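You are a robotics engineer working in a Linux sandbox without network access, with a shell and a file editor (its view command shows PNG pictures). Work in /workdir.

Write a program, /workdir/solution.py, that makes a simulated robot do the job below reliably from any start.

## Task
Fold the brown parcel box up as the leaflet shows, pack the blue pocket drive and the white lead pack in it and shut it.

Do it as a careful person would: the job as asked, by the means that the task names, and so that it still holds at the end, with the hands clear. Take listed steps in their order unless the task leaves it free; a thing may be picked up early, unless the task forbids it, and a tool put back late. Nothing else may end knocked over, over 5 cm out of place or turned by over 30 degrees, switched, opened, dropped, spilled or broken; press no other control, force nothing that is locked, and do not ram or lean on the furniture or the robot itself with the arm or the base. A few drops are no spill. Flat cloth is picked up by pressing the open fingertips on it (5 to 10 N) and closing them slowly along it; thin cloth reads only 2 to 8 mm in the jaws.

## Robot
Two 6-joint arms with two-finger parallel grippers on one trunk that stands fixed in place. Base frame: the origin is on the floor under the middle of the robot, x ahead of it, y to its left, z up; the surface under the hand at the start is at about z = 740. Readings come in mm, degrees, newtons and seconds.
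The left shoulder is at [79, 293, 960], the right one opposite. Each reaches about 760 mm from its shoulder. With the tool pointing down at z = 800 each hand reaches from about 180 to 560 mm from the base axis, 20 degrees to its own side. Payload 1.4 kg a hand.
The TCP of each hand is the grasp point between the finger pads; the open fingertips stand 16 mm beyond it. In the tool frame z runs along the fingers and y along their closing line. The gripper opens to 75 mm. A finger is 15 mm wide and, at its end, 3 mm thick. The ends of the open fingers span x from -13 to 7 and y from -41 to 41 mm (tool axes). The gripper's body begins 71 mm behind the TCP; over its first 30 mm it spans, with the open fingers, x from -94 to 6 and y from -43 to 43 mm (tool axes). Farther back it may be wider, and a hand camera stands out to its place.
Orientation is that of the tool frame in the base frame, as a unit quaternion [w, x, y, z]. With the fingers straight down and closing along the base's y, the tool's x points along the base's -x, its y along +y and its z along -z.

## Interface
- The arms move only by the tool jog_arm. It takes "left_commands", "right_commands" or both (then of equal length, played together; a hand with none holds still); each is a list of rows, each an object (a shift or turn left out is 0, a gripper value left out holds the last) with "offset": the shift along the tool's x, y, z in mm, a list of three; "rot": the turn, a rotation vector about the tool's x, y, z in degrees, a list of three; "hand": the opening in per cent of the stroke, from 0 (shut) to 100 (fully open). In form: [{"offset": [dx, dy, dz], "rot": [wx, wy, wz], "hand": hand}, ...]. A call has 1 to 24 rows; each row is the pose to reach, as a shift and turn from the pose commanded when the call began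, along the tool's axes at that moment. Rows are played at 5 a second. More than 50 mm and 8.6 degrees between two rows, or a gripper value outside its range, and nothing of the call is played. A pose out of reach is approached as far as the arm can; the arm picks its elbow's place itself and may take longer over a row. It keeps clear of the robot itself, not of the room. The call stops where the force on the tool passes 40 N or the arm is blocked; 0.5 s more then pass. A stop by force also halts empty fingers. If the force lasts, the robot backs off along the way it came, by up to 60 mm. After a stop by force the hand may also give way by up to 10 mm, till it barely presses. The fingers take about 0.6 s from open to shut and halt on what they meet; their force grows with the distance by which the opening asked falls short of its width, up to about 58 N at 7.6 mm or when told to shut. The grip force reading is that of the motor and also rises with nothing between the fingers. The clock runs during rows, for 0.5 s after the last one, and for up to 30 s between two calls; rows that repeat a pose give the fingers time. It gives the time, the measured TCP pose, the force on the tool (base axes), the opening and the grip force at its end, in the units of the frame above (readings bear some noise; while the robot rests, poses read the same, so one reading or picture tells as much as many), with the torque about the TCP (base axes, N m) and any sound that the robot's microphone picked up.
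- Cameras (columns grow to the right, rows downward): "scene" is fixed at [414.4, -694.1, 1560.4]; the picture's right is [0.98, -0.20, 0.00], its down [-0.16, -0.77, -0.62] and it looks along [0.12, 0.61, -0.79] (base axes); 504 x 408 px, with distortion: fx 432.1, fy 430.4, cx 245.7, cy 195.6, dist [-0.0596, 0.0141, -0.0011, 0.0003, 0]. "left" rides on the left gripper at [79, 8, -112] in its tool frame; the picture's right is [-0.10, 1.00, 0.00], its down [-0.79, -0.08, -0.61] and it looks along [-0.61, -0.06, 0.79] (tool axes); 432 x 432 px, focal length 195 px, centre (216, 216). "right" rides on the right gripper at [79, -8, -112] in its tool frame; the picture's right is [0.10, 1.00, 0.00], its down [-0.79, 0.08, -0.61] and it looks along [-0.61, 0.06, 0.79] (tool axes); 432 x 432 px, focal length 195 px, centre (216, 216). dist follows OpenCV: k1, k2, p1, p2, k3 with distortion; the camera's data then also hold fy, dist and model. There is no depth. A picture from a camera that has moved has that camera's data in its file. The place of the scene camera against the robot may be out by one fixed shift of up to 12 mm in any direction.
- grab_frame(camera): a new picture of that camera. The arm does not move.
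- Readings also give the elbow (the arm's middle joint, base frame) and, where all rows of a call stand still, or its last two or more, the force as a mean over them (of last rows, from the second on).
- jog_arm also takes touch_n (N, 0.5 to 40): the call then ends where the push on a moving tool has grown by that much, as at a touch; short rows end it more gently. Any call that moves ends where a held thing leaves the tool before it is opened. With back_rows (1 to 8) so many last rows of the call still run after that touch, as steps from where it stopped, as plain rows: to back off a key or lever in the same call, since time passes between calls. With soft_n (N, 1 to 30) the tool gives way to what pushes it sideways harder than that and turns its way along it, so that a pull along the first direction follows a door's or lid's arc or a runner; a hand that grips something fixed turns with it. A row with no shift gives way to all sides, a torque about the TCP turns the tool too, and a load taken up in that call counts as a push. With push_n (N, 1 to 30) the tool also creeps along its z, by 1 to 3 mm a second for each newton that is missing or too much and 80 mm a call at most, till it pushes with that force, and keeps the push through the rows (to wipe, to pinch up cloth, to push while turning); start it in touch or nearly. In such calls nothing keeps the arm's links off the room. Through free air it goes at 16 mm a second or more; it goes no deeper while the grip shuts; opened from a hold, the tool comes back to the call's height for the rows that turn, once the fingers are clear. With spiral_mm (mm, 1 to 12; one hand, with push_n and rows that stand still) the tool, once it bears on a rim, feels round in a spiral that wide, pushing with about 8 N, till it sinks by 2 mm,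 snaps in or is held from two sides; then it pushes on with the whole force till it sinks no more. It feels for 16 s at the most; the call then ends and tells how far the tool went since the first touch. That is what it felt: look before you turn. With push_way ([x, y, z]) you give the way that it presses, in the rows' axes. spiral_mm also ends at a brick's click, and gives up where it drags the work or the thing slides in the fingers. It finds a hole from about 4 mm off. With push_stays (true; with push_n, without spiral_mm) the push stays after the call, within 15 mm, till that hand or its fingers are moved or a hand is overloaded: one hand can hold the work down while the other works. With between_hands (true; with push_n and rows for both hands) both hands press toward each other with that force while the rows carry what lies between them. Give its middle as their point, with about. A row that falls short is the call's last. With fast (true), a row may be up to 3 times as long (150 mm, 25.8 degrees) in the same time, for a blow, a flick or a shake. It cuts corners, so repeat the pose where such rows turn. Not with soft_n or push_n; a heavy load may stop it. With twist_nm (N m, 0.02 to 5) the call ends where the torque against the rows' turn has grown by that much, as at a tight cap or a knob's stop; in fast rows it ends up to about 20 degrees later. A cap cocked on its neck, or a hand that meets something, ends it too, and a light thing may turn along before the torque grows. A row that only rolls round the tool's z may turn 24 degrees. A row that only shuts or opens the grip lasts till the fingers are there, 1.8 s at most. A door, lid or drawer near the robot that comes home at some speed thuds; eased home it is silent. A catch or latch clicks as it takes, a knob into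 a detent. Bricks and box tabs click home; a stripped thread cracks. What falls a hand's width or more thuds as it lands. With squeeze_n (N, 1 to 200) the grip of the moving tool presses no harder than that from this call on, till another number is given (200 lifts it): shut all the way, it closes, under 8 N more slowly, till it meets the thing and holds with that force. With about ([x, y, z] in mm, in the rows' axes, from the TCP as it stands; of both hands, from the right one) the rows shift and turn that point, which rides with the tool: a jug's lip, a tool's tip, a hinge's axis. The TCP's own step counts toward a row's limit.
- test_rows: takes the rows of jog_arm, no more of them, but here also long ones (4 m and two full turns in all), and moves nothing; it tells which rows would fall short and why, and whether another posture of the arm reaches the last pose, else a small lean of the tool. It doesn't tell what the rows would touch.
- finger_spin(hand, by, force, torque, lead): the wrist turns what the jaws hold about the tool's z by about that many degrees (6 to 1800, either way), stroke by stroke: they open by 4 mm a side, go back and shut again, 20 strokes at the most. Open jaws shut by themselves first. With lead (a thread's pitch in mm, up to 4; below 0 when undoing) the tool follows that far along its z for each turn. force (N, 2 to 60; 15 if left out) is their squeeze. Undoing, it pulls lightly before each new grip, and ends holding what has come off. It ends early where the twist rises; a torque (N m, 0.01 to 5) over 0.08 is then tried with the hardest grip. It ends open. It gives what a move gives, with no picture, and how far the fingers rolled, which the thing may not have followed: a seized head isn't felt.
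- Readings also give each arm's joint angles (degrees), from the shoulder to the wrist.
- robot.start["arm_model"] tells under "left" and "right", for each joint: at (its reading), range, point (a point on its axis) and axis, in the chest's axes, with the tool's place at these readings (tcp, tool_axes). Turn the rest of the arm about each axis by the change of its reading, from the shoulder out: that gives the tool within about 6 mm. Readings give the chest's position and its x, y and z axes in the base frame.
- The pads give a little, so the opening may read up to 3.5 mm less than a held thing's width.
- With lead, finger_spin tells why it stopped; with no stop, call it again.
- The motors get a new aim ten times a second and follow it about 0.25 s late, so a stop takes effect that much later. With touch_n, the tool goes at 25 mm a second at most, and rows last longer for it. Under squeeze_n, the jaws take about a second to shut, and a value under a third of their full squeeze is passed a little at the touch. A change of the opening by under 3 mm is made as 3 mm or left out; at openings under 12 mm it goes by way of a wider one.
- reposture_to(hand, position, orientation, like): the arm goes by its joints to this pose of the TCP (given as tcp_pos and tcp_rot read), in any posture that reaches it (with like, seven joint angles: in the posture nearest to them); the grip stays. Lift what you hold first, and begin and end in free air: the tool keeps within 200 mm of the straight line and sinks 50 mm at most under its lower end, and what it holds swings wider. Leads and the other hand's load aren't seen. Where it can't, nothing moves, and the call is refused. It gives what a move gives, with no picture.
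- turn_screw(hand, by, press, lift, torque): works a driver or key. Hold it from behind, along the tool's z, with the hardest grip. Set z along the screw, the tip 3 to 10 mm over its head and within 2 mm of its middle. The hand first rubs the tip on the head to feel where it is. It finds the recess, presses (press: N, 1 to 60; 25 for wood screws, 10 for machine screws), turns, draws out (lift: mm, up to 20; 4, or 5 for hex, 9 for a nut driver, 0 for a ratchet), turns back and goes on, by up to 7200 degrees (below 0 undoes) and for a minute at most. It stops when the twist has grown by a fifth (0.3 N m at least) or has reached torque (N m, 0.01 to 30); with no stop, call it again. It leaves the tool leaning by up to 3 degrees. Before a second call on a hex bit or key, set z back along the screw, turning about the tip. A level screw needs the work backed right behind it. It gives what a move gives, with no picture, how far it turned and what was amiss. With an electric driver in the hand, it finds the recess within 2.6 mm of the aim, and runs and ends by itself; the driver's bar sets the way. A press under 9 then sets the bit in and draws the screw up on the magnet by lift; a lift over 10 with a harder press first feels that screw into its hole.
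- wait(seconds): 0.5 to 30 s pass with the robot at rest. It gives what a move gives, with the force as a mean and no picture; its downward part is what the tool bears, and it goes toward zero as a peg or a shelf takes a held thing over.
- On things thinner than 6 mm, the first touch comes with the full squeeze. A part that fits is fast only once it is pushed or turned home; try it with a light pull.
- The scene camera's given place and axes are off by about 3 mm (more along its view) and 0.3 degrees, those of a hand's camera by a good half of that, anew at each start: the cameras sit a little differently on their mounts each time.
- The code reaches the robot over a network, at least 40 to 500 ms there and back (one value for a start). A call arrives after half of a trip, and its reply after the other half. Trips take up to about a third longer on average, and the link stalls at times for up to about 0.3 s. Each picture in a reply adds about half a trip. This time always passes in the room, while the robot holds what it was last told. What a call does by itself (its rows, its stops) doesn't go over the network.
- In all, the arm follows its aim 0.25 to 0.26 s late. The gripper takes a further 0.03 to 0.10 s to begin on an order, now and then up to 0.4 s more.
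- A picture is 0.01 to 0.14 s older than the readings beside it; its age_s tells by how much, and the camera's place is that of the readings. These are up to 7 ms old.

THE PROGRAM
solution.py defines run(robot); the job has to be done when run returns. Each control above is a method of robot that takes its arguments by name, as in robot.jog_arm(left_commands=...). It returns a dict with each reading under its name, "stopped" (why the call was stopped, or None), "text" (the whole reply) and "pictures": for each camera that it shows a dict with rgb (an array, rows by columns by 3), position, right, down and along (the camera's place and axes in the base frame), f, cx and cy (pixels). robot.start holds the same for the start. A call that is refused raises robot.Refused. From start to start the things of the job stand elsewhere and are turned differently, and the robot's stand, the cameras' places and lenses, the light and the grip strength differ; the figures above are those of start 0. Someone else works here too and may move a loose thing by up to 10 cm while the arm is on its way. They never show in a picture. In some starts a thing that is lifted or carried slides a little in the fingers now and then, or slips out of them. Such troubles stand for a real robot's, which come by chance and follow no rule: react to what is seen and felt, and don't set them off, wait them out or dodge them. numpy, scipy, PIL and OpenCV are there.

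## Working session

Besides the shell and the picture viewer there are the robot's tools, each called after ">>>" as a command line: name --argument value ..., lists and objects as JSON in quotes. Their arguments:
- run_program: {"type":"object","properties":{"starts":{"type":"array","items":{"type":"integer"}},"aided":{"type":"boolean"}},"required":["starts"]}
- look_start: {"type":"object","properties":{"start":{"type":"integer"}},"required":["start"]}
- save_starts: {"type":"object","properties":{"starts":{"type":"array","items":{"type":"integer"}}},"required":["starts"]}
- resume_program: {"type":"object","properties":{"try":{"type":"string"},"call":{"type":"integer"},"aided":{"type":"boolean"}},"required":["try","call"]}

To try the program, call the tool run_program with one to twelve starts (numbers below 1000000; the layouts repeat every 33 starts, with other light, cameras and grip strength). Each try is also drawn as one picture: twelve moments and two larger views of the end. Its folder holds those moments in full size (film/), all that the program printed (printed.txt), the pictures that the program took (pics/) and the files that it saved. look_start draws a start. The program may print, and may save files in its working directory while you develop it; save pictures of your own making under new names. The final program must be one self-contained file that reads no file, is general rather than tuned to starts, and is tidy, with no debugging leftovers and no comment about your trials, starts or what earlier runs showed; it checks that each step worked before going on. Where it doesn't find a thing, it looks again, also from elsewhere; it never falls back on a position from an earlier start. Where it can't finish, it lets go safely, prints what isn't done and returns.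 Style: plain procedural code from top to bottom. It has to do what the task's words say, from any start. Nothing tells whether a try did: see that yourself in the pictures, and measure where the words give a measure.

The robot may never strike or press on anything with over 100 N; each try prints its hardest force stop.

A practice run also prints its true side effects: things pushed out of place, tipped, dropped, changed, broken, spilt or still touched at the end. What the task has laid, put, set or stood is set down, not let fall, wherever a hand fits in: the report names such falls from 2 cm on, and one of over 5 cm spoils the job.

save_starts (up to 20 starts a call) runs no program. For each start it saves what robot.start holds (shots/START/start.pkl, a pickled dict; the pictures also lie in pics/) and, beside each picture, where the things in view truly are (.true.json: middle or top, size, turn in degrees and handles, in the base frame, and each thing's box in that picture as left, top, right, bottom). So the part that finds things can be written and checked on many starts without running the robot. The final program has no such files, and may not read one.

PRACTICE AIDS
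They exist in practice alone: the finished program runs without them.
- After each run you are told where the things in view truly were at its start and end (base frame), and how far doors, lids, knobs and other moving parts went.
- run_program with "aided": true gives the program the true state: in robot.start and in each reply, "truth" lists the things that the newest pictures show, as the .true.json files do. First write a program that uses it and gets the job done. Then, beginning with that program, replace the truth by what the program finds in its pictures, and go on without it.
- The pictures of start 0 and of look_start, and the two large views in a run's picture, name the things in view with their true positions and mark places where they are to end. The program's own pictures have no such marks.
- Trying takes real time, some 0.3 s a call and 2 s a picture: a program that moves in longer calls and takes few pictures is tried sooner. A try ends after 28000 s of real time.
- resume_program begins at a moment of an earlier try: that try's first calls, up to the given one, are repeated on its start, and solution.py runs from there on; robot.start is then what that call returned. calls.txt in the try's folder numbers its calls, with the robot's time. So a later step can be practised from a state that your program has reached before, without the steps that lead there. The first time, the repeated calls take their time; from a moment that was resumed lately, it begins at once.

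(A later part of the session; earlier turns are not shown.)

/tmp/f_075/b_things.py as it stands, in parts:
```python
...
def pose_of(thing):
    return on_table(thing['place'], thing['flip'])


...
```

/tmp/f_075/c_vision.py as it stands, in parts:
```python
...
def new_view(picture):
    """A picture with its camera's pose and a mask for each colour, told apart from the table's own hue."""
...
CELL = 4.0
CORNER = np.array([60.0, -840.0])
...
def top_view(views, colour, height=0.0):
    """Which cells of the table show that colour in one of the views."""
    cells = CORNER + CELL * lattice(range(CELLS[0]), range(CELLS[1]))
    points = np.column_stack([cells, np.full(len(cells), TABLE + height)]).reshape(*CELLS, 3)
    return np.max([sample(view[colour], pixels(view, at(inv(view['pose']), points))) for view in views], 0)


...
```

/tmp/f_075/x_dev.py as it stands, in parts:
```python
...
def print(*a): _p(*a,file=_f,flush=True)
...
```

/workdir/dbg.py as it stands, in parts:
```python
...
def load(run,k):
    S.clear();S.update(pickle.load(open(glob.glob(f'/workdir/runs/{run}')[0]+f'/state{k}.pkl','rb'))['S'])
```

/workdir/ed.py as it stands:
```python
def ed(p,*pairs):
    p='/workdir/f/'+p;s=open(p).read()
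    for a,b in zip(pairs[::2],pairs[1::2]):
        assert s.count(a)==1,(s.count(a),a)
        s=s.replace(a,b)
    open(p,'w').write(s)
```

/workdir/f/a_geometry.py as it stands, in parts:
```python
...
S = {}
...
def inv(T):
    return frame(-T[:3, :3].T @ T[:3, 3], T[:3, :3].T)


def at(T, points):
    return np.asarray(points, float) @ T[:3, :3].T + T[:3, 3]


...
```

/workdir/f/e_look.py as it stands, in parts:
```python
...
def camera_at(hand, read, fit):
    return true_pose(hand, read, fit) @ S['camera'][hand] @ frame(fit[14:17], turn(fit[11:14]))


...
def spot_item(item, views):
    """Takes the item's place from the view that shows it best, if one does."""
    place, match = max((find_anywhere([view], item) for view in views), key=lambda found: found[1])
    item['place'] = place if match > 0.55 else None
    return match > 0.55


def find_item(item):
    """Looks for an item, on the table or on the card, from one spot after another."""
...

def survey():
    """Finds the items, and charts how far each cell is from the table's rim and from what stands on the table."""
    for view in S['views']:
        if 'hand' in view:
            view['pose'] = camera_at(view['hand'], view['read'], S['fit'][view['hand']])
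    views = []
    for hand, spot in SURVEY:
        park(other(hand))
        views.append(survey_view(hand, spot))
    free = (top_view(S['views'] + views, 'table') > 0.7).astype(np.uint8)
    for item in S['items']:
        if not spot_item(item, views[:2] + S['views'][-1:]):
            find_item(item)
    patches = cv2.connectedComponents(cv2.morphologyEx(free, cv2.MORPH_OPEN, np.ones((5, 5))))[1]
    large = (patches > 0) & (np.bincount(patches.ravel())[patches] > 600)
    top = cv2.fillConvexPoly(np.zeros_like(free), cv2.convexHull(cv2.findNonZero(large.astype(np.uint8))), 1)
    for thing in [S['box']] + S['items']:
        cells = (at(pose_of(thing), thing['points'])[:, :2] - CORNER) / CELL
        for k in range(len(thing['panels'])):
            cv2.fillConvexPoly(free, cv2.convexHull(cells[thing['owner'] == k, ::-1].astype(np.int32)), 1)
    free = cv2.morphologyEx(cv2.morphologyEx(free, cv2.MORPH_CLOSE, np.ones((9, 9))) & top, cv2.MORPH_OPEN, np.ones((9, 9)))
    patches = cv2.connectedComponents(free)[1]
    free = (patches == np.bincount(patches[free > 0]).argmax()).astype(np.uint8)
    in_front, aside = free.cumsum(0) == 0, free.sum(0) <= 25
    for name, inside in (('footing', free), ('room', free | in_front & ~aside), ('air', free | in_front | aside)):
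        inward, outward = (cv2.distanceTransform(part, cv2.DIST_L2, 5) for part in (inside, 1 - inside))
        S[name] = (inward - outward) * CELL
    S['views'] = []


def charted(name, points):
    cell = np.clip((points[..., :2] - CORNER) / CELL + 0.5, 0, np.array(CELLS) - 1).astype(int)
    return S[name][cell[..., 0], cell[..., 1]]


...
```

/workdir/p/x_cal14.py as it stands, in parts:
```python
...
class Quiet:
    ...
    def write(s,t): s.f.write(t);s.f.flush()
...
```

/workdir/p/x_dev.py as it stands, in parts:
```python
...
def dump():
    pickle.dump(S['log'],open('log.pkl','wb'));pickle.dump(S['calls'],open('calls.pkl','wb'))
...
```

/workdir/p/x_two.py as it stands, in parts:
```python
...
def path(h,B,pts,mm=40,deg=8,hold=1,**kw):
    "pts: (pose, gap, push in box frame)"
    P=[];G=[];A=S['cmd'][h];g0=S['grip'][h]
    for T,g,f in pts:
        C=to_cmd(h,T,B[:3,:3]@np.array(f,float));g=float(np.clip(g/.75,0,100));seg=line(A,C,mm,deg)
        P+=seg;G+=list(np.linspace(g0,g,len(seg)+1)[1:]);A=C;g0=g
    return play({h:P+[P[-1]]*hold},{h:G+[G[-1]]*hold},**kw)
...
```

```bash
cd /workdir && cat mock.py t18.py dbg.py; grep -n "clearance(" f/*.py
```

```text
# mock.py STATEFILE... : runs the plan from state1 with no physics and no vision; lists reach trouble
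import sys,glob,pickle,os,time
for f in sorted(glob.glob('/workdir/f/*.py')):
    if '/x_' not in f: exec(compile(open(f).read(),f,'exec'))
np.set_printoptions(suppress=True,linewidth=200,precision=0)
V=os.environ.get('V')
class Robot:
    class Refused(Exception): pass
    def __init__(s): s.T=dict(S['command']);s.t=0;s.gap={h:75 for h in HANDS};s.n=0
    def reply(s):
        r=dict(stopped=None,text='',time_s=s.t)
        for h,T in s.T.items():
            x,y,z,w=Rotation.from_matrix(T[:3,:3]).as_quat();r[h+'_tcp_pos']=T[:3,3];r[h+'_tcp_rot']=[w,x,y,z];r[h+'_finger_gap']=s.gap[h] or 50;r[h+'_joint angles']=[0]*7;r[h+'_contact_force']=np.zeros(3);r[h+'_grasp_force']=0
        return r
    def reposture_to(s,**k): s.t+=1;return s.reply()
    def jog_arm(s,**k):
        for h in HANDS:
            rows=k.get(h+'_commands')
            if not rows: continue
            assert len(rows)<=24;A=s.T[h];prev=A
            for r in rows:
                T=A@frame(r['offset'],turn(r['rot']));d,a=apart(prev,T);assert d<=50 and a<=8.6,(d,a);prev=T
            s.T[h]=prev;s.gap[h]=rows[-1]['hand']*.75;n=len(rows)
        s.t+=n*.2+.8;s.n+=1;return s.reply()
def who():
    fr=sys._getframe(2);w=[]
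    while fr and len(w)<3:
        if fr.f_code.co_name not in('play','follow','follow_in_room','until','<lambda>','<listcomp>','<dictcomp>','go_to'): w.append(fr.f_code.co_name+':'+str(fr.f_lineno))
        fr=fr.f_back
    return '<'.join(w)
_cf=command_for;bad={}
def command_for(h,w):
    m=reach_margin(h,w['pose'])
    c=clearance(w['pose'][None])[0]
    if c<-3 and 'act' not in who()[:4] and 'hold' not in who()[:4]: k='AIR'+who();bad[k]=min(bad.get(k,0),round(float(c)))
    if m<-.5: k=h[0]+':'+who();bad[k]=min(bad.get(k,0),round(float(m)))
    return _cf(h,w)
def shoot(c): S['robot'].t+=.5;S['pics']=S.get('pics',0)+1;return {}
def follow_box(v,c,r):
    a=S['box']['angles']
    if 'front' in c and a['front']<5: a['front']+=3 if a['front']<2 else 31
    if a['front']==48: a.update(front=90,top=90,inner=90);S['clicks']=2
    return True
def follow_item(i,v): return True
_take=take
def take(i,h,*a):
    try: _take(i,h,*a)
    except Failed as e:
        if 'rightly' not in str(e): raise
    i['thick0']=i['thick']
def wrap(n):
    f=globals()[n]
    def w(*a):
        r=f(*a);log.append(f"{n[:5]}{(a[0]['place'] if isinstance(a[0],dict) else S['box']['place']).round().astype(int)}");return r
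    globals()[n]=w
for n in('carry_box','drag_blank','move_item','pull_nearer'): wrap(n)
_rf=ready_for
def ready_for(jobs,spare=1.5):
    k=_rf(jobs,spare);m=job_margins(S['box']['place'][None],jobs[k],S['items'])[0]
    if m<spare: log.append(f'!m{m:.0f}')
    return k
def add_air():
    free=(S['footing']>0).astype(np.uint8);inside=free|(free.cumsum(0)==0)|(free.sum(0)<=25)
    a,b=(cv2.distanceTransform(p.astype(np.uint8),cv2.DIST_L2,5) for p in (inside,1-inside));S.setdefault('air',(a-b)*CELL)
files={}
for d in sorted(glob.glob('/workdir/runs/*/state1.pkl')): files[int(d.split('start')[1].split('/')[0])]=d
for i in ([int(a) for a in sys.argv[1:]] or sorted({k%33:k for k in sorted(files)}.values(),key=lambda k:k%33)):
    S.clear();S.update(pickle.load(open(files[i],'rb'))['S']);S['adrift']=set();add_air();S['stops']=0;S['trail']=[];S['robot']=Robot();S['reply']=S['robot'].reply();log=[];bad.clear();t0=time.time()
    S['box']={**new_box(),'place':S['box']['place']}
    S['items']=[{**new_item(*a),'place':it['place']} for it,a in zip(S['items'],(('lead pack','white',100,50,20),('pocket drive','blue',98,54,17)))]
    S['box']['flip']=1.0 if cos(S['box']['place'][2])<0 else -1.0;S['front hand'],S['back hand']=HANDS[::int(S['box']['flip'])]
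    try:
        for k,step in enumerate(STEPS[1:]):
            log.append(f'|{k+1}');step()
            if k==0: log.append(f"home{S['home'].astype(int)}")
    except Failed as e: log.append('FAILED '+str(e))
    print(i,re.sub(' +',' ',' '.join(log)).replace('[ ','['),bad or '','t',round(S['robot'].t),'pics',S['pics'],'cpu',round(time.time()-t0))
exec(open('dbg.py').read())
out=[]
for r in sys.argv[1:]:
    load(r,1);sh=[s for s in pickle.load(open(f'runs/{r}/shots.pkl','rb')) if s['n']<=pickle.load(open(f'runs/{r}/state1.pkl','rb'))['n']]
    V=[]
    for s in sh[1:]:
        v=new_view(s['pic'])
        if s['cam']=='scene': v['pose']=S['camera']['scene']
        else: v['pose']=camera_at(s['cam'],v['pose']@inv(S['camera'][s['cam']]),S['fit'][s['cam']])
        V.append(v)
    T=np.array([top_view([v],'table')>.7 for v in V]);cnt=T.sum(0)
    im=np.zeros(cnt.shape+(3,),np.uint8);im[...,1]=np.minimum(cnt*45+60*(cnt>0),255);im[...,0]=(S['footing']>0)*120
    im=cv2.resize(im,None,fx=3,fy=3,interpolation=0)
    B={tuple(np.round(s['P']['ring binder'][:2],-1)):s['P']['ring binder'] for s in sh if 'ring binder' in s['P']}
    print(r,list(B.values()))
    for b in B.values():
        p=(np.array([[b[0]-143,b[1]-40],[b[0]+143,b[1]+40]])-CORNER)/CELL*3+1
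        cv2.rectangle(im,tuple(map(int,p[0,::-1])),tuple(map(int,p[1,::-1])),(0,0,255),1)
    out.append(im[::-1,::-1][:450,:450])
cv2.imwrite('v/room.png',np.vstack([np.hstack(out[:3]),np.hstack(out[3:])]))
import sys,glob,pickle,os,time
for f in sorted(glob.glob('/workdir/f/*.py')):
    if '/x_' not in f: exec(compile(open(f).read(),f,'exec'))
np.set_printoptions(suppress=True,linewidth=200,precision=1)
def load(run,k):
    S.clear();S.update(pickle.load(open(glob.glob(f'/workdir/runs/{run}')[0]+f'/state{k}.pkl','rb'))['S'])
f/d_motion.py:100:        wanted = min(clearance(np.array(ends)).min(), 5)
f/d_motion.py:103:            T[0, 3] -= 3 * max(wanted - clearance(T[None])[0], 0)
f/e_look.py:21:    margins = np.minimum(reach_margin(hand, poses), clearance(poses) + 4)
f/e_look.py:218:def clearance(poses):
f/f_place.py:71:        return min(reach_margin(hand, poses).min(), 6, trailing + 25, 3 + clearance(poses).min() / 6,
f/h_items.py:17:                margin = min(reach_margin(hand, poses).min(), clearance(poses).min() + 2, max(room / 3, 2.5), 5)
f/h_items.py:102:    for T, room in zip(way, clearance(np.array(way) @ grip['pose'])):
f/h_items.py:103:        T[0, 3] += 3 * min(room - min(clearance(np.array([start, goal]) @ grip['pose']).min(), 3), 0)
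f/h_items.py:147:        margins += [charted('footing', spots).min(1) / 2, clearance(frames @ grip['pose'])]
```

```bash
cd /workdir && cp -r f /tmp/f_076 && python3 - <<'E'
from ed import ed
ed('e_look.py','''def survey():
    """Finds the items, and charts how far each cell is from the table's rim and from what stands on the table."""
    for view in S['views']:''','''def chart_table(views):
    """Charts how far each cell is from the table's rim and from what stands on the table."""
    def opened(cells, size):
        return cv2.morphologyEx(cells.astype(np.uint8), cv2.MORPH_OPEN, np.ones((size, size)))

    free = opened(top_view(views, 'table') > 0.7, 5)
    patches = cv2.connectedComponents(free)[1]
    large = (patches > 0) & (np.bincount(patches.ravel())[patches] > 600)
    top = cv2.fillConvexPoly(np.zeros_like(free), cv2.convexHull(cv2.findNonZero(large.astype(np.uint8))), 1)
    for thing in [S['box']] + S['items']:
        cells = (at(pose_of(thing), thing['points'])[:, :2] - CORNER) / CELL
        for k in range(len(thing['panels'])):
            cv2.fillConvexPoly(free, cv2.convexHull(cells[thing['owner'] == k, ::-1].astype(np.int32)), 1)
    free = opened(cv2.morphologyEx(free, cv2.MORPH_CLOSE, np.ones((9, 9))) & top, 9)
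    patches = cv2.connectedComponents(free)[1]
    free = (patches == np.bincount(patches[free > 0]).argmax()).astype(np.uint8)
    in_front, aside = free.cumsum(0) == 0, free.sum(0) <= 25
    for name, inside in (('footing', free), ('room', free | in_front & ~aside), ('air', free | in_front | aside)):
        inward, outward = (cv2.distanceTransform(part, cv2.DIST_L2, 5) for part in (inside, 1 - inside))
        S[name] = (inward - outward) * CELL


def survey():
    """Finds the items and charts the table."""
    for view in S['views']:''')
s=open('f/e_look.py').read()
a=s.index("    free = (top_view(S['views'] + views, 'table') > 0.7)");b=s.index("    S['views'] = []")
s=s[:a]+'''    for item in S['items']:
        if not spot_item(item, views[:2] + S['views'][-1:]):
            find_item(item)
    chart_table(S['views'] + views)
'''+s[b:]
open('f/e_look.py','w').write(s)
E
cat tr.py; python3 -c "
import json;d=json.load(open('shots/21/pics/000_scene.true.json'));print(json.dumps(d)[:3000])"; ls runs/*/shots.pkl | wc -l; du -sh runs
```

```text
import json,pickle,numpy as np
def truth(i):
    T={}
    for c in ('scene','left','right'):
        for t in json.load(open(f'shots/{i}/pics/000_{c}.true.json'))['things']: T.setdefault(t['name'],t)
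    return T
def start(i): return pickle.load(open(f'shots/{i}/start.pkl','rb'))
if __name__=='__main__':
  names=set()
  for i in range(33):
    T=truth(i);s=start(i);names|=set(T)
    b=T['brown parcel box'];d=T.get('blue pocket drive',{});w=T.get('white lead pack',{})
    print(i,b['centre'],b['size'],b['yaw'],T.get('brown parcel box inside',{}).get('size'),'|',d.get('centre'),d.get('size'),d.get('yaw'),'|',w.get('centre'),w.get('size'),w.get('yaw'),'|',s['chest position'],np.round(s['pictures']['scene']['position']),s['pictures']['scene']['f'])
  print(names)
{"time_s": 0.0, "things": [{"name": "brown parcel box", "centre": [362.0, -195.0, 741.0], "size": [168.0, 163.0, 3.0], "yaw": -169.0, "tilt": 0, "foot_top_z": [740.0, 743.0], "box": [144, 209, 266, 287]}, {"name": "blue pocket drive", "centre": [573.0, 36.0, 748.0], "size": [98.0, 54.0, 17.0], "yaw": -12.0, "tilt": 0, "foot_top_z": [740.0, 757.0], "box": [213, 153, 257, 174]}, {"name": "brown parcel box inside", "top": [363.0, -197.0, 743.0], "size": [141.0, 126.0], "yaw": -169.0}, {"name": "white lead pack", "centre": [435.0, 114.0, 750.0], "size": [100.0, 50.0, 20.0], "yaw": 129.0, "tilt": 0, "foot_top_z": [740.0, 760.0], "box": [146, 154, 192, 177]}, {"name": "brown parcel box inner wall", "centre": [331.0, -37.0, 741.0], "handles": [[328.0, -21.0, 741.0]], "moves": "turns", "axis": [0.98, 0.19, 0.0], "pivot": [336.0, -60.0, 741.0], "now": 0.0, "shut_open": [90.0, 0.0], "box": [118, 192, 193, 230]}, {"name": "brown parcel box right side", "centre": [256.0, -216.0, 741.0], "moves": "turns", "axis": [-0.19, 0.98, 0.0], "pivot": [280.0, -211.0, 741.0], "now": 0.0, "shut_open": [90.0, 0.0], "box": [123, 244, 198, 299]}, {"name": "brown parcel box right back ear", "centre": [276.0, -320.0, 741.0], "handles": [[284.0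, -340.0, 741.0]], "moves": "turns", "axis": [-0.98, -0.19, 0.0], "pivot": [270.0, -293.0, 741.0], "now": 0.0, "shut_open": [90.0, 0.0], "box": [176, 286, 218, 314]}, {"name": "brown parcel box back wall", "centre": [383.0, -300.0, 741.0], "moves": "turns", "axis": [-0.98, -0.19, 0.0], "pivot": [378.0, -275.0, 741.0], "now": -0.0, "shut_open": [90.0, 0.0], "box": [199, 243, 286, 301]}, {"name": "brown parcel box wall top", "centre": [336.0, -64.0, 741.0], "moves": "turns", "axis": [0.98, 0.19, 0.0], "pivot": [337.0, -67.0, 741.0], "now": -0.0, "shut_open": [90.0, 0.0], "box": [129, 200, 195, 232]}, {"name": "brown parcel box front wall", "centre": [342.0, -91.0, 741.0], "moves": "turns", "axis": [0.98, 0.19, 0.0], "pivot": [346.0, -115.0, 741.0], "now": -0.0, "shut_open": [90.0, 0.0], "box": [129, 200, 210, 244]}, {"name": "brown parcel box right front ear", "centre": [235.0, -111.0, 741.0], "handles": [[235.0, -88.0, 741.0]], "moves": "turns", "axis": [0.98, 0.19, 0.0], "pivot": [240.0, -140.0, 741.0], "now": -0.0, "shut_open": [90.0, 0.0], "box": [112, 232, 144, 255]}, {"name": "brown parcel box left front ear", "centre": [448.0, -69.0, 741.0], "handles": [[434.0, -48.0, 741.0]], "moves": "turns", "axis": [0.98, 0.19, 0.0], "pivot": [454.0, -97.0, 741.0], "now": -0.0, "shut_open": [90.0, 0.0], "box": [196, 193, 228, 209]}, {"name": "brown parcel box right lid wing", "centre": [306.0, -421.0, 741.0], "handles": [[295.0, -435.0, 741.0]], "moves": "turns", "axis": [-0.19, 0.98, 0.0], "pivot": [324.0, -414.0, 741.0], "now": 0.0, "shut_open": [90.0, 0.0], "box": [218, 301, 286, 360]}, {"name": "brown parcel box lid", "centre": [402.0, -399.0, 741.0], "moves": "turns", "axis": [-0.98, -0.19, 0.0], "pivot": [387.0, -323.0, 741.0], "now": 0.0,
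84
8.5G	runs
```

```bash
cd /workdir && cat > t20.py <<'E'
# t20.py: cache table top views of all runs with a calibration, for chart tests
exec(open('dbg.py').read())
import json
os.makedirs('/tmp/tv',exist_ok=True)
for d in sorted(glob.glob('runs/07[3-9]*/state1.pkl')+glob.glob('runs/0[89]*/state1.pkl')):
    r=d.split('/')[1]
    if os.path.exists(f'/tmp/tv/{r}.pkl') or not os.path.exists(f'runs/{r}/state0.pkl'): continue
    load(r,1);sh=[s for s in pickle.load(open(f'runs/{r}/shots.pkl','rb')) if s['n']<=pickle.load(open(d,'rb'))['n']]
    V=[]
    for s in sh[1:]:
        v=new_view(s['pic'])
        if s['cam']=='scene': v['pose']=S['camera']['scene']
        else: v['pose']=camera_at(s['cam'],v['pose']@inv(S['camera'][s['cam']]),S['fit'][s['cam']])
        V.append(v)
    T=np.array([top_view([v],'table')>.7 for v in V])
    pickle.dump(T,open(f'/tmp/tv/{r}.pkl','wb'))
E
time python3 t20.py; ls /tmp/tv | wc -l; python3 - <<'E'
import json
for i in range(33):
    B={}
    for c in ('scene','left','right'):
        for t in json.load(open(f'/workdir/shots/{i}/pics/000_{c}.true.json'))['things']:
            if not any(k in t['name'] for k in ('parcel','drive','pack')): B[t['name'],tuple(t.get('centre',[]))]=t
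    print(i,[(k[0],t.get('centre'),t.get('size'),t.get('yaw')) for k,t in B.items()])
E
```

```text
43
0 []
1 []
2 []
3 []
4 []
5 []
6 []
7 []
8 []
9 []
10 []
11 []
12 []
13 []
14 []
15 []
16 []
17 []
18 []
19 []
20 []
21 []
22 []
23 []
24 []
25 []
26 []
27 []
28 []
29 []
30 []
31 []
32 []
real	0m18.454s
user	0m11.206s
sys	0m6.300s
```

```bash
cd /workdir && python3 - <<'E'
import pickle,glob,numpy as np,os
for p in sorted(glob.glob('/tmp/tv/*.pkl')):
    r=os.path.basename(p)[:-4]
    C=pickle.load(open(f'runs/{r}/calls.pkl','rb'))
    B={}
    for c in C:
        for k,v in c['P'].items():
            if not any(x in k for x in ('parcel','drive','pack')): B.setdefault((k,tuple(np.round(v[:2],-1))),v)
    print(r,int(r.split('start')[1])%33,[(k[0][:6],v[:3].round().tolist()) for k,v in B.items()][:5])
E
ls runs/076_start54 runs/076_start54/pics | head -30
```

```text
073_start33 0 [('leafle', [818.0, -200.0, -81.0]), ('ring b', [828.0, 310.0, -90.0]), ('ring b', [831.0, 225.0, -90.0])]
073_start34 1 [('leafle', [783.0, -350.0, -92.0]), ('ring b', [881.0, 175.0, -90.0]), ('ring b', [878.0, 260.0, -90.0])]
073_start35 2 [('leafle', [661.0, -233.0, -101.0]), ('ring b', [728.0, 410.0, -90.0]), ('ring b', [731.0, 325.0, -90.0])]
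073_start41 8 [('leafle', [756.0, -119.0, -97.0]), ('ring b', [778.0, 460.0, -90.0])]
073_start49 16 [('leafle', [865.0, 7.0, -99.0]), ('ring b', [931.0, 375.0, -90.0])]
073_start53 20 [('leafle', [615.0, -140.0, -94.0]), ('ring b', [728.0, 460.0, -90.0]), ('ring b', [731.0, 375.0, -90.0])]
073_start55 22 [('leafle', [826.0, -262.0, -88.0])]
073_start58 25 [('ring b', [881.0, 225.0, -90.0])]
074_start33 0 [('leafle', [818.0, -200.0, -81.0]), ('ring b', [828.0, 310.0, -90.0]), ('ring b', [831.0, 225.0, -90.0])]
074_start37 4 [('ring b', [728.0, 410.0, -90.0]), ('leafle', [691.0, -27.0, -89.0])]
074_start38 5 [('ring b', [828.0, 410.0, -90.0])]
074_start39 6 [('leafle', [770.0, -164.0, -93.0]), ('ring b', [831.0, 275.0, -90.0])]
074_start40 7 []
074_start41 8 [('leafle', [756.0, -119.0, -97.0]), ('ring b', [778.0, 460.0, -90.0])]
074_start42 9 [('leafle', [673.0, -7.0, -103.0]), ('ring b', [728.0, 460.0, -90.0]), ('ring b', [731.0, 375.0, -90.0])]
074_start43 10 [('leafle', [723.0, -276.0, -88.0]), ('ring b', [778.0, 310.0, -90.0]), ('ring b', [781.0, 225.0, -90.0])]
074_start44 11 [('leafle', [704.0, -192.0, -99.0]), ('ring b', [778.0, 410.0, -90.0]), ('ring b', [781.0, 325.0, -90.0])]
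074_start45 12 [('leafle', [788.0, -83.0, -101.0]), ('ring b', [831.0, 275.0, -90.0])]
074_start53 20 [('leafle', [615.0, -140.0, -94.0]), ('ring b', [728.0, 460.0, -90.0]), ('ring b', [731.0, 375.0, -90.0])]
074_start55 22 [('leafle', [826.0, -262.0, -88.0])]
075_start37 4 [('ring b', [728.0, 410.0, -90.0]), ('leafle', [691.0, -27.0, -89.0]), ('ring b', [731.0, 325.0, -90.0])]
075_start47 14 [('ring b', [731.0, 275.0, -90.0]), ('leafle', [724.0, -62.0, -82.0]), ('staple', [793.0, -600.0, -78.0]), ('ring b', [728.0, 360.0, -90.0])]
075_start48 15 [('ring b', [778.0, 410.0, -90.0])]
075_start50 17 [('leafle', [827.0, -73.0, -85.0]), ('ring b', [828.0, 410.0, -90.0]), ('ring b', [831.0, 325.0, -90.0])]
075_start51 18 [('leafle', [761.0, -155.0, -93.0]), ('staple', [843.0, -600.0, -78.0]), ('ring b', [781.0, 275.0, -90.0])]
075_start52 19 [('ring b', [781.0, 375.0, -90.0]), ('leafle', [700.0, -77.0, -78.0]), ('ring b', [778.0, 460.0, -90.0])]
075_start54 21 [('leafle', [672.0, -264.0, -96.0]), ('ring b', [731.0, 175.0, -90.0]), ('ring b', [728.0, 260.0, -90.0]), ('ring b', [740.0, 140.0, -76.0]), ('ring b', [752.0, 172.0, -56.0])]
075_start55 22 [('leafle', [826.0, -262.0, -88.0]), ('ring b', [881.0, 275.0, -90.0]), ('ring b', [878.0, 360.0, -90.0])]
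075_start56 23 [('ring b', [828.0, 310.0, -90.0]), ('ring b', [831.0, 225.0, -90.0])]
075_start57 24 [('ring b', [778.0, 410.0, -90.0]), ('leafle', [778.0, -79.0, -82.0])]
075_start59 26 [('leafle', [717.0, -334.0, -85.0]), ('ring b', [781.0, 175.0, -90.0]), ('ring b', [778.0, 260.0, -90.0])]
076_start34 1 [('leafle', [783.0, -350.0, -92.0]), ('ring b', [881.0, 175.0, -90.0]), ('ring b', [878.0, 260.0, -90.0])]
076_start46 13 [('ring b', [831.0, 275.0, -90.0]), ('leafle', [818.0, -103.0, -85.0]), ('ring b', [828.0, 360.0, -90.0])]
076_start47 14 [('ring b', [731.0, 275.0, -90.0]), ('leafle', [724.0, -62.0, -82.0]), ('staple', [793.0, -600.0, -78.0]), ('ring b', [728.0, 360.0, -90.0])]
076_start49 16 [('leafle', [865.0, 7.0, -99.0]), ('ring b', [931.0, 375.0, -90.0])]
076_start50 17 [('leafle', [827.0, -73.0, -85.0]), ('ring b', [828.0, 410.0, -90.0]), ('ring b', [831.0, 325.0, -90.0])]
076_start54 21 [('leafle', [672.0, -264.0, -96.0]), ('ring b', [728.0, 260.0, -90.0]), ('ring b', [731.0, 175.0, -90.0]), ('ring b', [740.0, 139.0, -76.0])]
076_start60 27 [('leafle', [759.0, -238.0, -89.0]), ('ring b', [781.0, 225.0, -90.0]), ('ring b', [778.0, 310.0, -90.0])]
076_start61 28 [('leafle', [797.0, -160.0, -89.0]), ('ring b', [828.0, 410.0, -90.0])]
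076_start62 29 [('leafle', [781.0, -109.0, -70.0]), ('ring b', [831.0, 225.0, -90.0])]
076_start63 30 [('leafle', [609.0, -225.0, -92.0]), ('ring b', [728.0, 310.0, -90.0]), ('ring b', [731.0, 225.0, -90.0]), ('ring b', [740.0, 307.0, -87.0]), ('ring b', [724.0, 70.0, 175.0])]
076_start64 31 [('leafle', [748.0, -73.0, -72.0]), ('ring b', [781.0, 275.0, -90.0])]
076_start65 32 [('ring b', [831.0, 375.0, -90.0]), ('leafle', [795.0, 46.0, -92.0])]
runs/076_start54:
calls.pkl
calls.txt
film
film.png
looks.pkl
out.txt
pics
printed.txt
shots.pkl
solution.py
state0.pkl
state1.pkl

runs/076_start54/pics:
000_left.json
000_left.png
000_right.json
000_right.png
000_scene.json
000_scene.png
001_scene.json
001_scene.png
005_right.json
005_right.png
008_right.json
008_right.png
010_right.json
010_right.png
013_right.json
```

```bash
cd /workdir && cat > t21.py <<'E'
# t21.py: chart_table against the true binders
exec(open('dbg.py').read())
def binders(r):
    for c in pickle.load(open(f'runs/{r}/calls.pkl','rb')):
        if 'ring binder' in c['P']:
            x,y=c['P']['ring binder'][:2].round()
            if x%10==8: x,y=x+3,y-85
            return x-143,y-40,y+125
if __name__=='__main__':
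  out=[]
  for p in sorted(glob.glob('/tmp/tv/*.pkl')):
    r=os.path.basename(p)[:-4];b=binders(r)
    if b is None: continue
    load(r,1);T=pickle.load(open(p,'rb'));top_view=lambda v,c:T[v].max(0) if isinstance(v,list) else 0
    old=S['footing']>0
    chart_table(list(range(len(T))))
    ys=np.linspace(b[1],b[2],12);front=np.column_stack([0*ys+b[0],ys]);xs=np.linspace(b[0],b[0]+120,8);side=np.column_stack([xs,0*xs+b[1]])
    print(r,b,'front',charted('air',front).round().astype(int),'side',charted('air',side).round().astype(int),'area',old.sum(),(S['footing']>0).sum(),'lost near',(old&~(S['footing']>0))[:125,100:330].sum())
    im=np.zeros(old.shape+(3,),np.uint8);cnt=T.sum(0);im[...,1]=np.minimum(cnt*45+60*(cnt>0),255);im[...,0]=(S['footing']>0)*120+(S['air']>0)*100
    im=cv2.resize(im,None,fx=2,fy=2,interpolation=0);q=(np.array([[b[0],b[1]],[b[0]+286,b[2]]])-CORNER)/CELL*2+1
    cv2.rectangle(im,tuple(map(int,q[0,::-1])),tuple(map(int,q[1,::-1])),(0,0,255),1)
    im=im[::-1,::-1][:,:480].copy();cv2.putText(im,r,(5,430),0,.5,(255,255,255));out.append((r,im))
  sel=[im for r,im in out if any(k in r for k in sys.argv[1:])][:6]
  if sel: sel+=[sel[0]*0]*(6-len(sel));cv2.imwrite('v/room.png',np.vstack([np.hstack(sel[:3]),np.hstack(sel[3:])]))
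E
python3 t21.py 076_start54 076_start63 076_start60 075_start59 076_start47 073_start35
```

```text
073_start33 (np.float64(688.0), np.float64(185.0), np.float64(350.0)) front [20 12  8  8  8 12 12 16 17 23 28 26] side [20 16 16 16 16 16 16 16] area 40864 40297 lost near 29
073_start34 (np.float64(738.0), np.float64(135.0), np.float64(300.0)) front [23 20 20 20 20 20 20 20 22 29 34 40] side [23 13 12 12 12 17 24 24] area 36568 36133 lost near 92
073_start35 (np.float64(588.0), np.float64(285.0), np.float64(450.0)) front [22 14 12 12 12 14 16 16 16 18 21 24] side [22 16 16 16 12 12 14 16] area 41027 39751 lost near 62
073_start41 (np.float64(638.0), np.float64(335.0), np.float64(500.0)) front [20 12 12 12 16 18 20 20 20 22 24 29] side [20 16 16 16 16 16 16 16] area 43176 42403 lost near 38
073_start49 (np.float64(788.0), np.float64(335.0), np.float64(500.0)) front [18  8  6  4  4  6  8  8 12 12 12 12] side [18 16 14 12 12 12 12 12] area 35530 35005 lost near 25
073_start53 (np.float64(588.0), np.float64(335.0), np.float64(500.0)) front [13 12 12 12 12 13 18 21 24 24 24 24] side [13 -4 -4 -4 -4 -4  4  4] area 41880 41344 lost near 82
073_start58 (np.float64(738.0), np.float64(185.0), np.float64(350.0)) front [26 20 16 13 12 12 12 14 18 25 30 35] side [ 26  17  11   8   8  -4 -12 -12] area 38643 37700 lost near 42
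074_start33 (np.float64(688.0), np.float64(185.0), np.float64(350.0)) front [20 12  8  8  8  9 12 16 16 22 24 24] side [20 16 16 16 16 16 16 16] area 40951 40401 lost near 69
074_start37 (np.float64(588.0), np.float64(285.0), np.float64(450.0)) front [18 16 16 16 16 16 20 20 20 22 24 24] side [18  8  8  8  8  8  8  8] area 40699 40282 lost near 43
074_start38 (np.float64(688.0), np.float64(285.0), np.float64(450.0)) front [26 11  8  8  8  8  8  8  8 14 16 18] side [26 23 20 20 20 20 24 28] area 42441 41894 lost near 50
074_start39 (np.float64(688.0), np.float64(235.0), np.float64(400.0)) front [23 20 20 20 20 20 20 20 23 29 32 28] side [23 13 12 12 12 12 12 12] area 40239 39664 lost near 70
074_start41 (np.float64(638.0), np.float64(335.0), np.float64(500.0)) front [28 21 20 20 18 16 16 16 20 21 24 29] side [28 17 12 12 12 16 16 16] area 43092 42298 lost near 61
074_start42 (np.float64(588.0), np.float64(335.0), np.float64(500.0)) front [ 9  4  4  4  4  8 11 16 16 12 12 12] side [9 8 8 8 8 8 8 8] area 42486 41638 lost near 106
074_start43 (np.float64(638.0), np.float64(185.0), np.float64(350.0)) front [32 20 16 16 16 16 16 22 28 28 28 30] side [32 28 28 28 28 28 26 24] area 44813 43330 lost near 35
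074_start44 (np.float64(638.0), np.float64(285.0), np.float64(450.0)) front [33 17  4  4  4  4  4  4  4  4  6  9] side [33 29 24 20 12 12 12 12] area 42401 41669 lost near 21
074_start45 (np.float64(688.0), np.float64(235.0), np.float64(400.0)) front [29 13  4  4  4  4 13 16 16 16 17 22] side [29 28 28 28 28 28 18 16] area 40636 39397 lost near 55
074_start53 (np.float64(588.0), np.float64(335.0), np.float64(500.0)) front [14 12 12 12 12 13 18 22 24 24 24 24] side [14 -4 -4 -4 -4 -4  4  4] area 41901 41395 lost near 78
075_start37 (np.float64(588.0), np.float64(285.0), np.float64(450.0)) front [14 12 12 12 12 16 20 20 20 20 20 20] side [14  8  8  8  8  8  8  8] area 40952 40276 lost near 96
075_start47 (np.float64(588.0), np.float64(235.0), np.float64(400.0)) front [11  4 -4 -4 -4  8  8  8  8  8  8  8] side [11  4  4  4  4  4  4  8] area 42085 41438 lost near 45
075_start48 (np.float64(638.0), np.float64(285.0), np.float64(450.0)) front [20  4 -4 -4  4  4  4  8  8  9 14 16] side [20 20 20 23 24 24 22 20] area 41748 41283 lost near 7
075_start50 (np.float64(688.0), np.float64(285.0), np.float64(450.0)) front [18  8  8  8  8  8  8 12 12 13 16 16] side [18 16 16 16 17 20 20 20] area 40652 40363 lost near 68
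075_start51 (np.float64(638.0), np.float64(235.0), np.float64(400.0)) front [ 6  4  4  4  4  4  4  8  8 12 16 16] side [6 4 4 4 4 8 8 8] area 42284 41943 lost near 27
075_start52 (np.float64(638.0), np.float64(335.0), np.float64(500.0)) front [26 14 12  8  8  8  8  8  8 12 17 30] side [26 24 24 24 24 17 16 16] area 42632 41483 lost near 22
075_start54 (np.float64(588.0), np.float64(135.0), np.float64(300.0)) front [26 17 14 12 12 12 12 12 13 18 23 30] side [26 20 20 20 20 20 20 20] area 41690 40858 lost near 29
075_start55 (np.float64(738.0), np.float64(235.0), np.float64(400.0)) front [26 11  8  8  8  8 12 12 12 12 12 18] side [26 20 20 20 20 22 24 24] area 38064 37654 lost near 20
075_start56 (np.float64(688.0), np.float64(185.0), np.float64(350.0)) front [11  8  4  4  4  8  8 14 18 20 20 20] side [11  8  8  8  8  8  8 12] area 40742 40257 lost near 37
075_start57 (np.float64(638.0), np.float64(285.0), np.float64(450.0)) front [29 13  4  4  4  4  4  8  8  8 11 16] side [29 28 28 23 20 20 20 20] area 43995 43055 lost near 40
075_start59 (np.float64(638.0), np.float64(135.0), np.float64(300.0)) front [20 16 16 16 16 16 16 20 24 26 28 30] side [20 12 12 12 12 12 12 12] area 42100 41450 lost near 30
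076_start34 (np.float64(738.0), np.float64(135.0), np.float64(300.0)) front [22 20 20 20 20 20 20 20 25 30 35 40] side [22  9  8  8 12 17 26 32] area 36592 36114 lost near 58
076_start46 (np.float64(688.0), np.float64(235.0), np.float64(400.0)) front [22  9  8  8  8  9 12 12 12 17 20 20] side [22 20 20 20 20 20  8  8] area 41333 41005 lost near 94
076_start47 (np.float64(588.0), np.float64(235.0), np.float64(400.0)) front [11  4  4  4  4  4  4  4  4  8  8  8] side [11  8  8  4  4  4  6  8] area 42288 41585 lost near 115
076_start49 (np.float64(788.0), np.float64(335.0), np.float64(500.0)) front [18  8  6  4  4  6  8  8  8 11 12 12] side [18 16 16 16 16 16 16 16] area 35595 35067 lost near 23
076_start50 (np.float64(688.0), np.float64(285.0), np.float64(450.0)) front [20 11  8  8  8  8  9 12 13 16 16 16] side [20 16 16 16 16 17 20 20] area 40726 40341 lost near 23
076_start54 (np.float64(588.0), np.float64(135.0), np.float64(300.0)) front [26 17 16 12 12 12 12 16 16 20 23 26] side [26 20 20 20 20 20 20 20] area 41689 40993 lost near 49
076_start60 (np.float64(638.0), np.float64(185.0), np.float64(350.0)) front [22 16 16 16 16 16 16 16 20 25 29 32] side [22 14 12 12 14 26 30 34] area 42837 42111 lost near 80
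076_start61 (np.float64(688.0), np.float64(285.0), np.float64(450.0)) front [26 14 12  8  8  8 11 12 12 12 16 16] side [26 20 16 16 16 22 32 32] area 39541 39232 lost near 3
076_start62 (np.float64(688.0), np.float64(185.0), np.float64(350.0)) front [37 21  6  4  4  4  4  6  8  8  8 12] side [37 36 22  9  8  8  8 11] area 40335 40159 lost near 15
076_start63 (np.float64(588.0), np.float64(185.0), np.float64(350.0)) front [18  8  8  8  8  8 12 14 16 18 20 20] side [18 16 16 16 16 16 16 20] area 41205 40210 lost near 104
076_start64 (np.float64(638.0), np.float64(235.0), np.float64(400.0)) front [13  4  4 -4 -4 -4 -4 -4 -4  4  4  8] side [13 12 12 12 12 12 12 16] area 43385 42992 lost near 0
076_start65 (np.float64(688.0), np.float64(335.0), np.float64(500.0)) front [26 17 16 16 16 16 16 20 21 24 24 14] side [ 26  20  20  16  -4 -11 -13 -23] area 40094 39712 lost near 49
```

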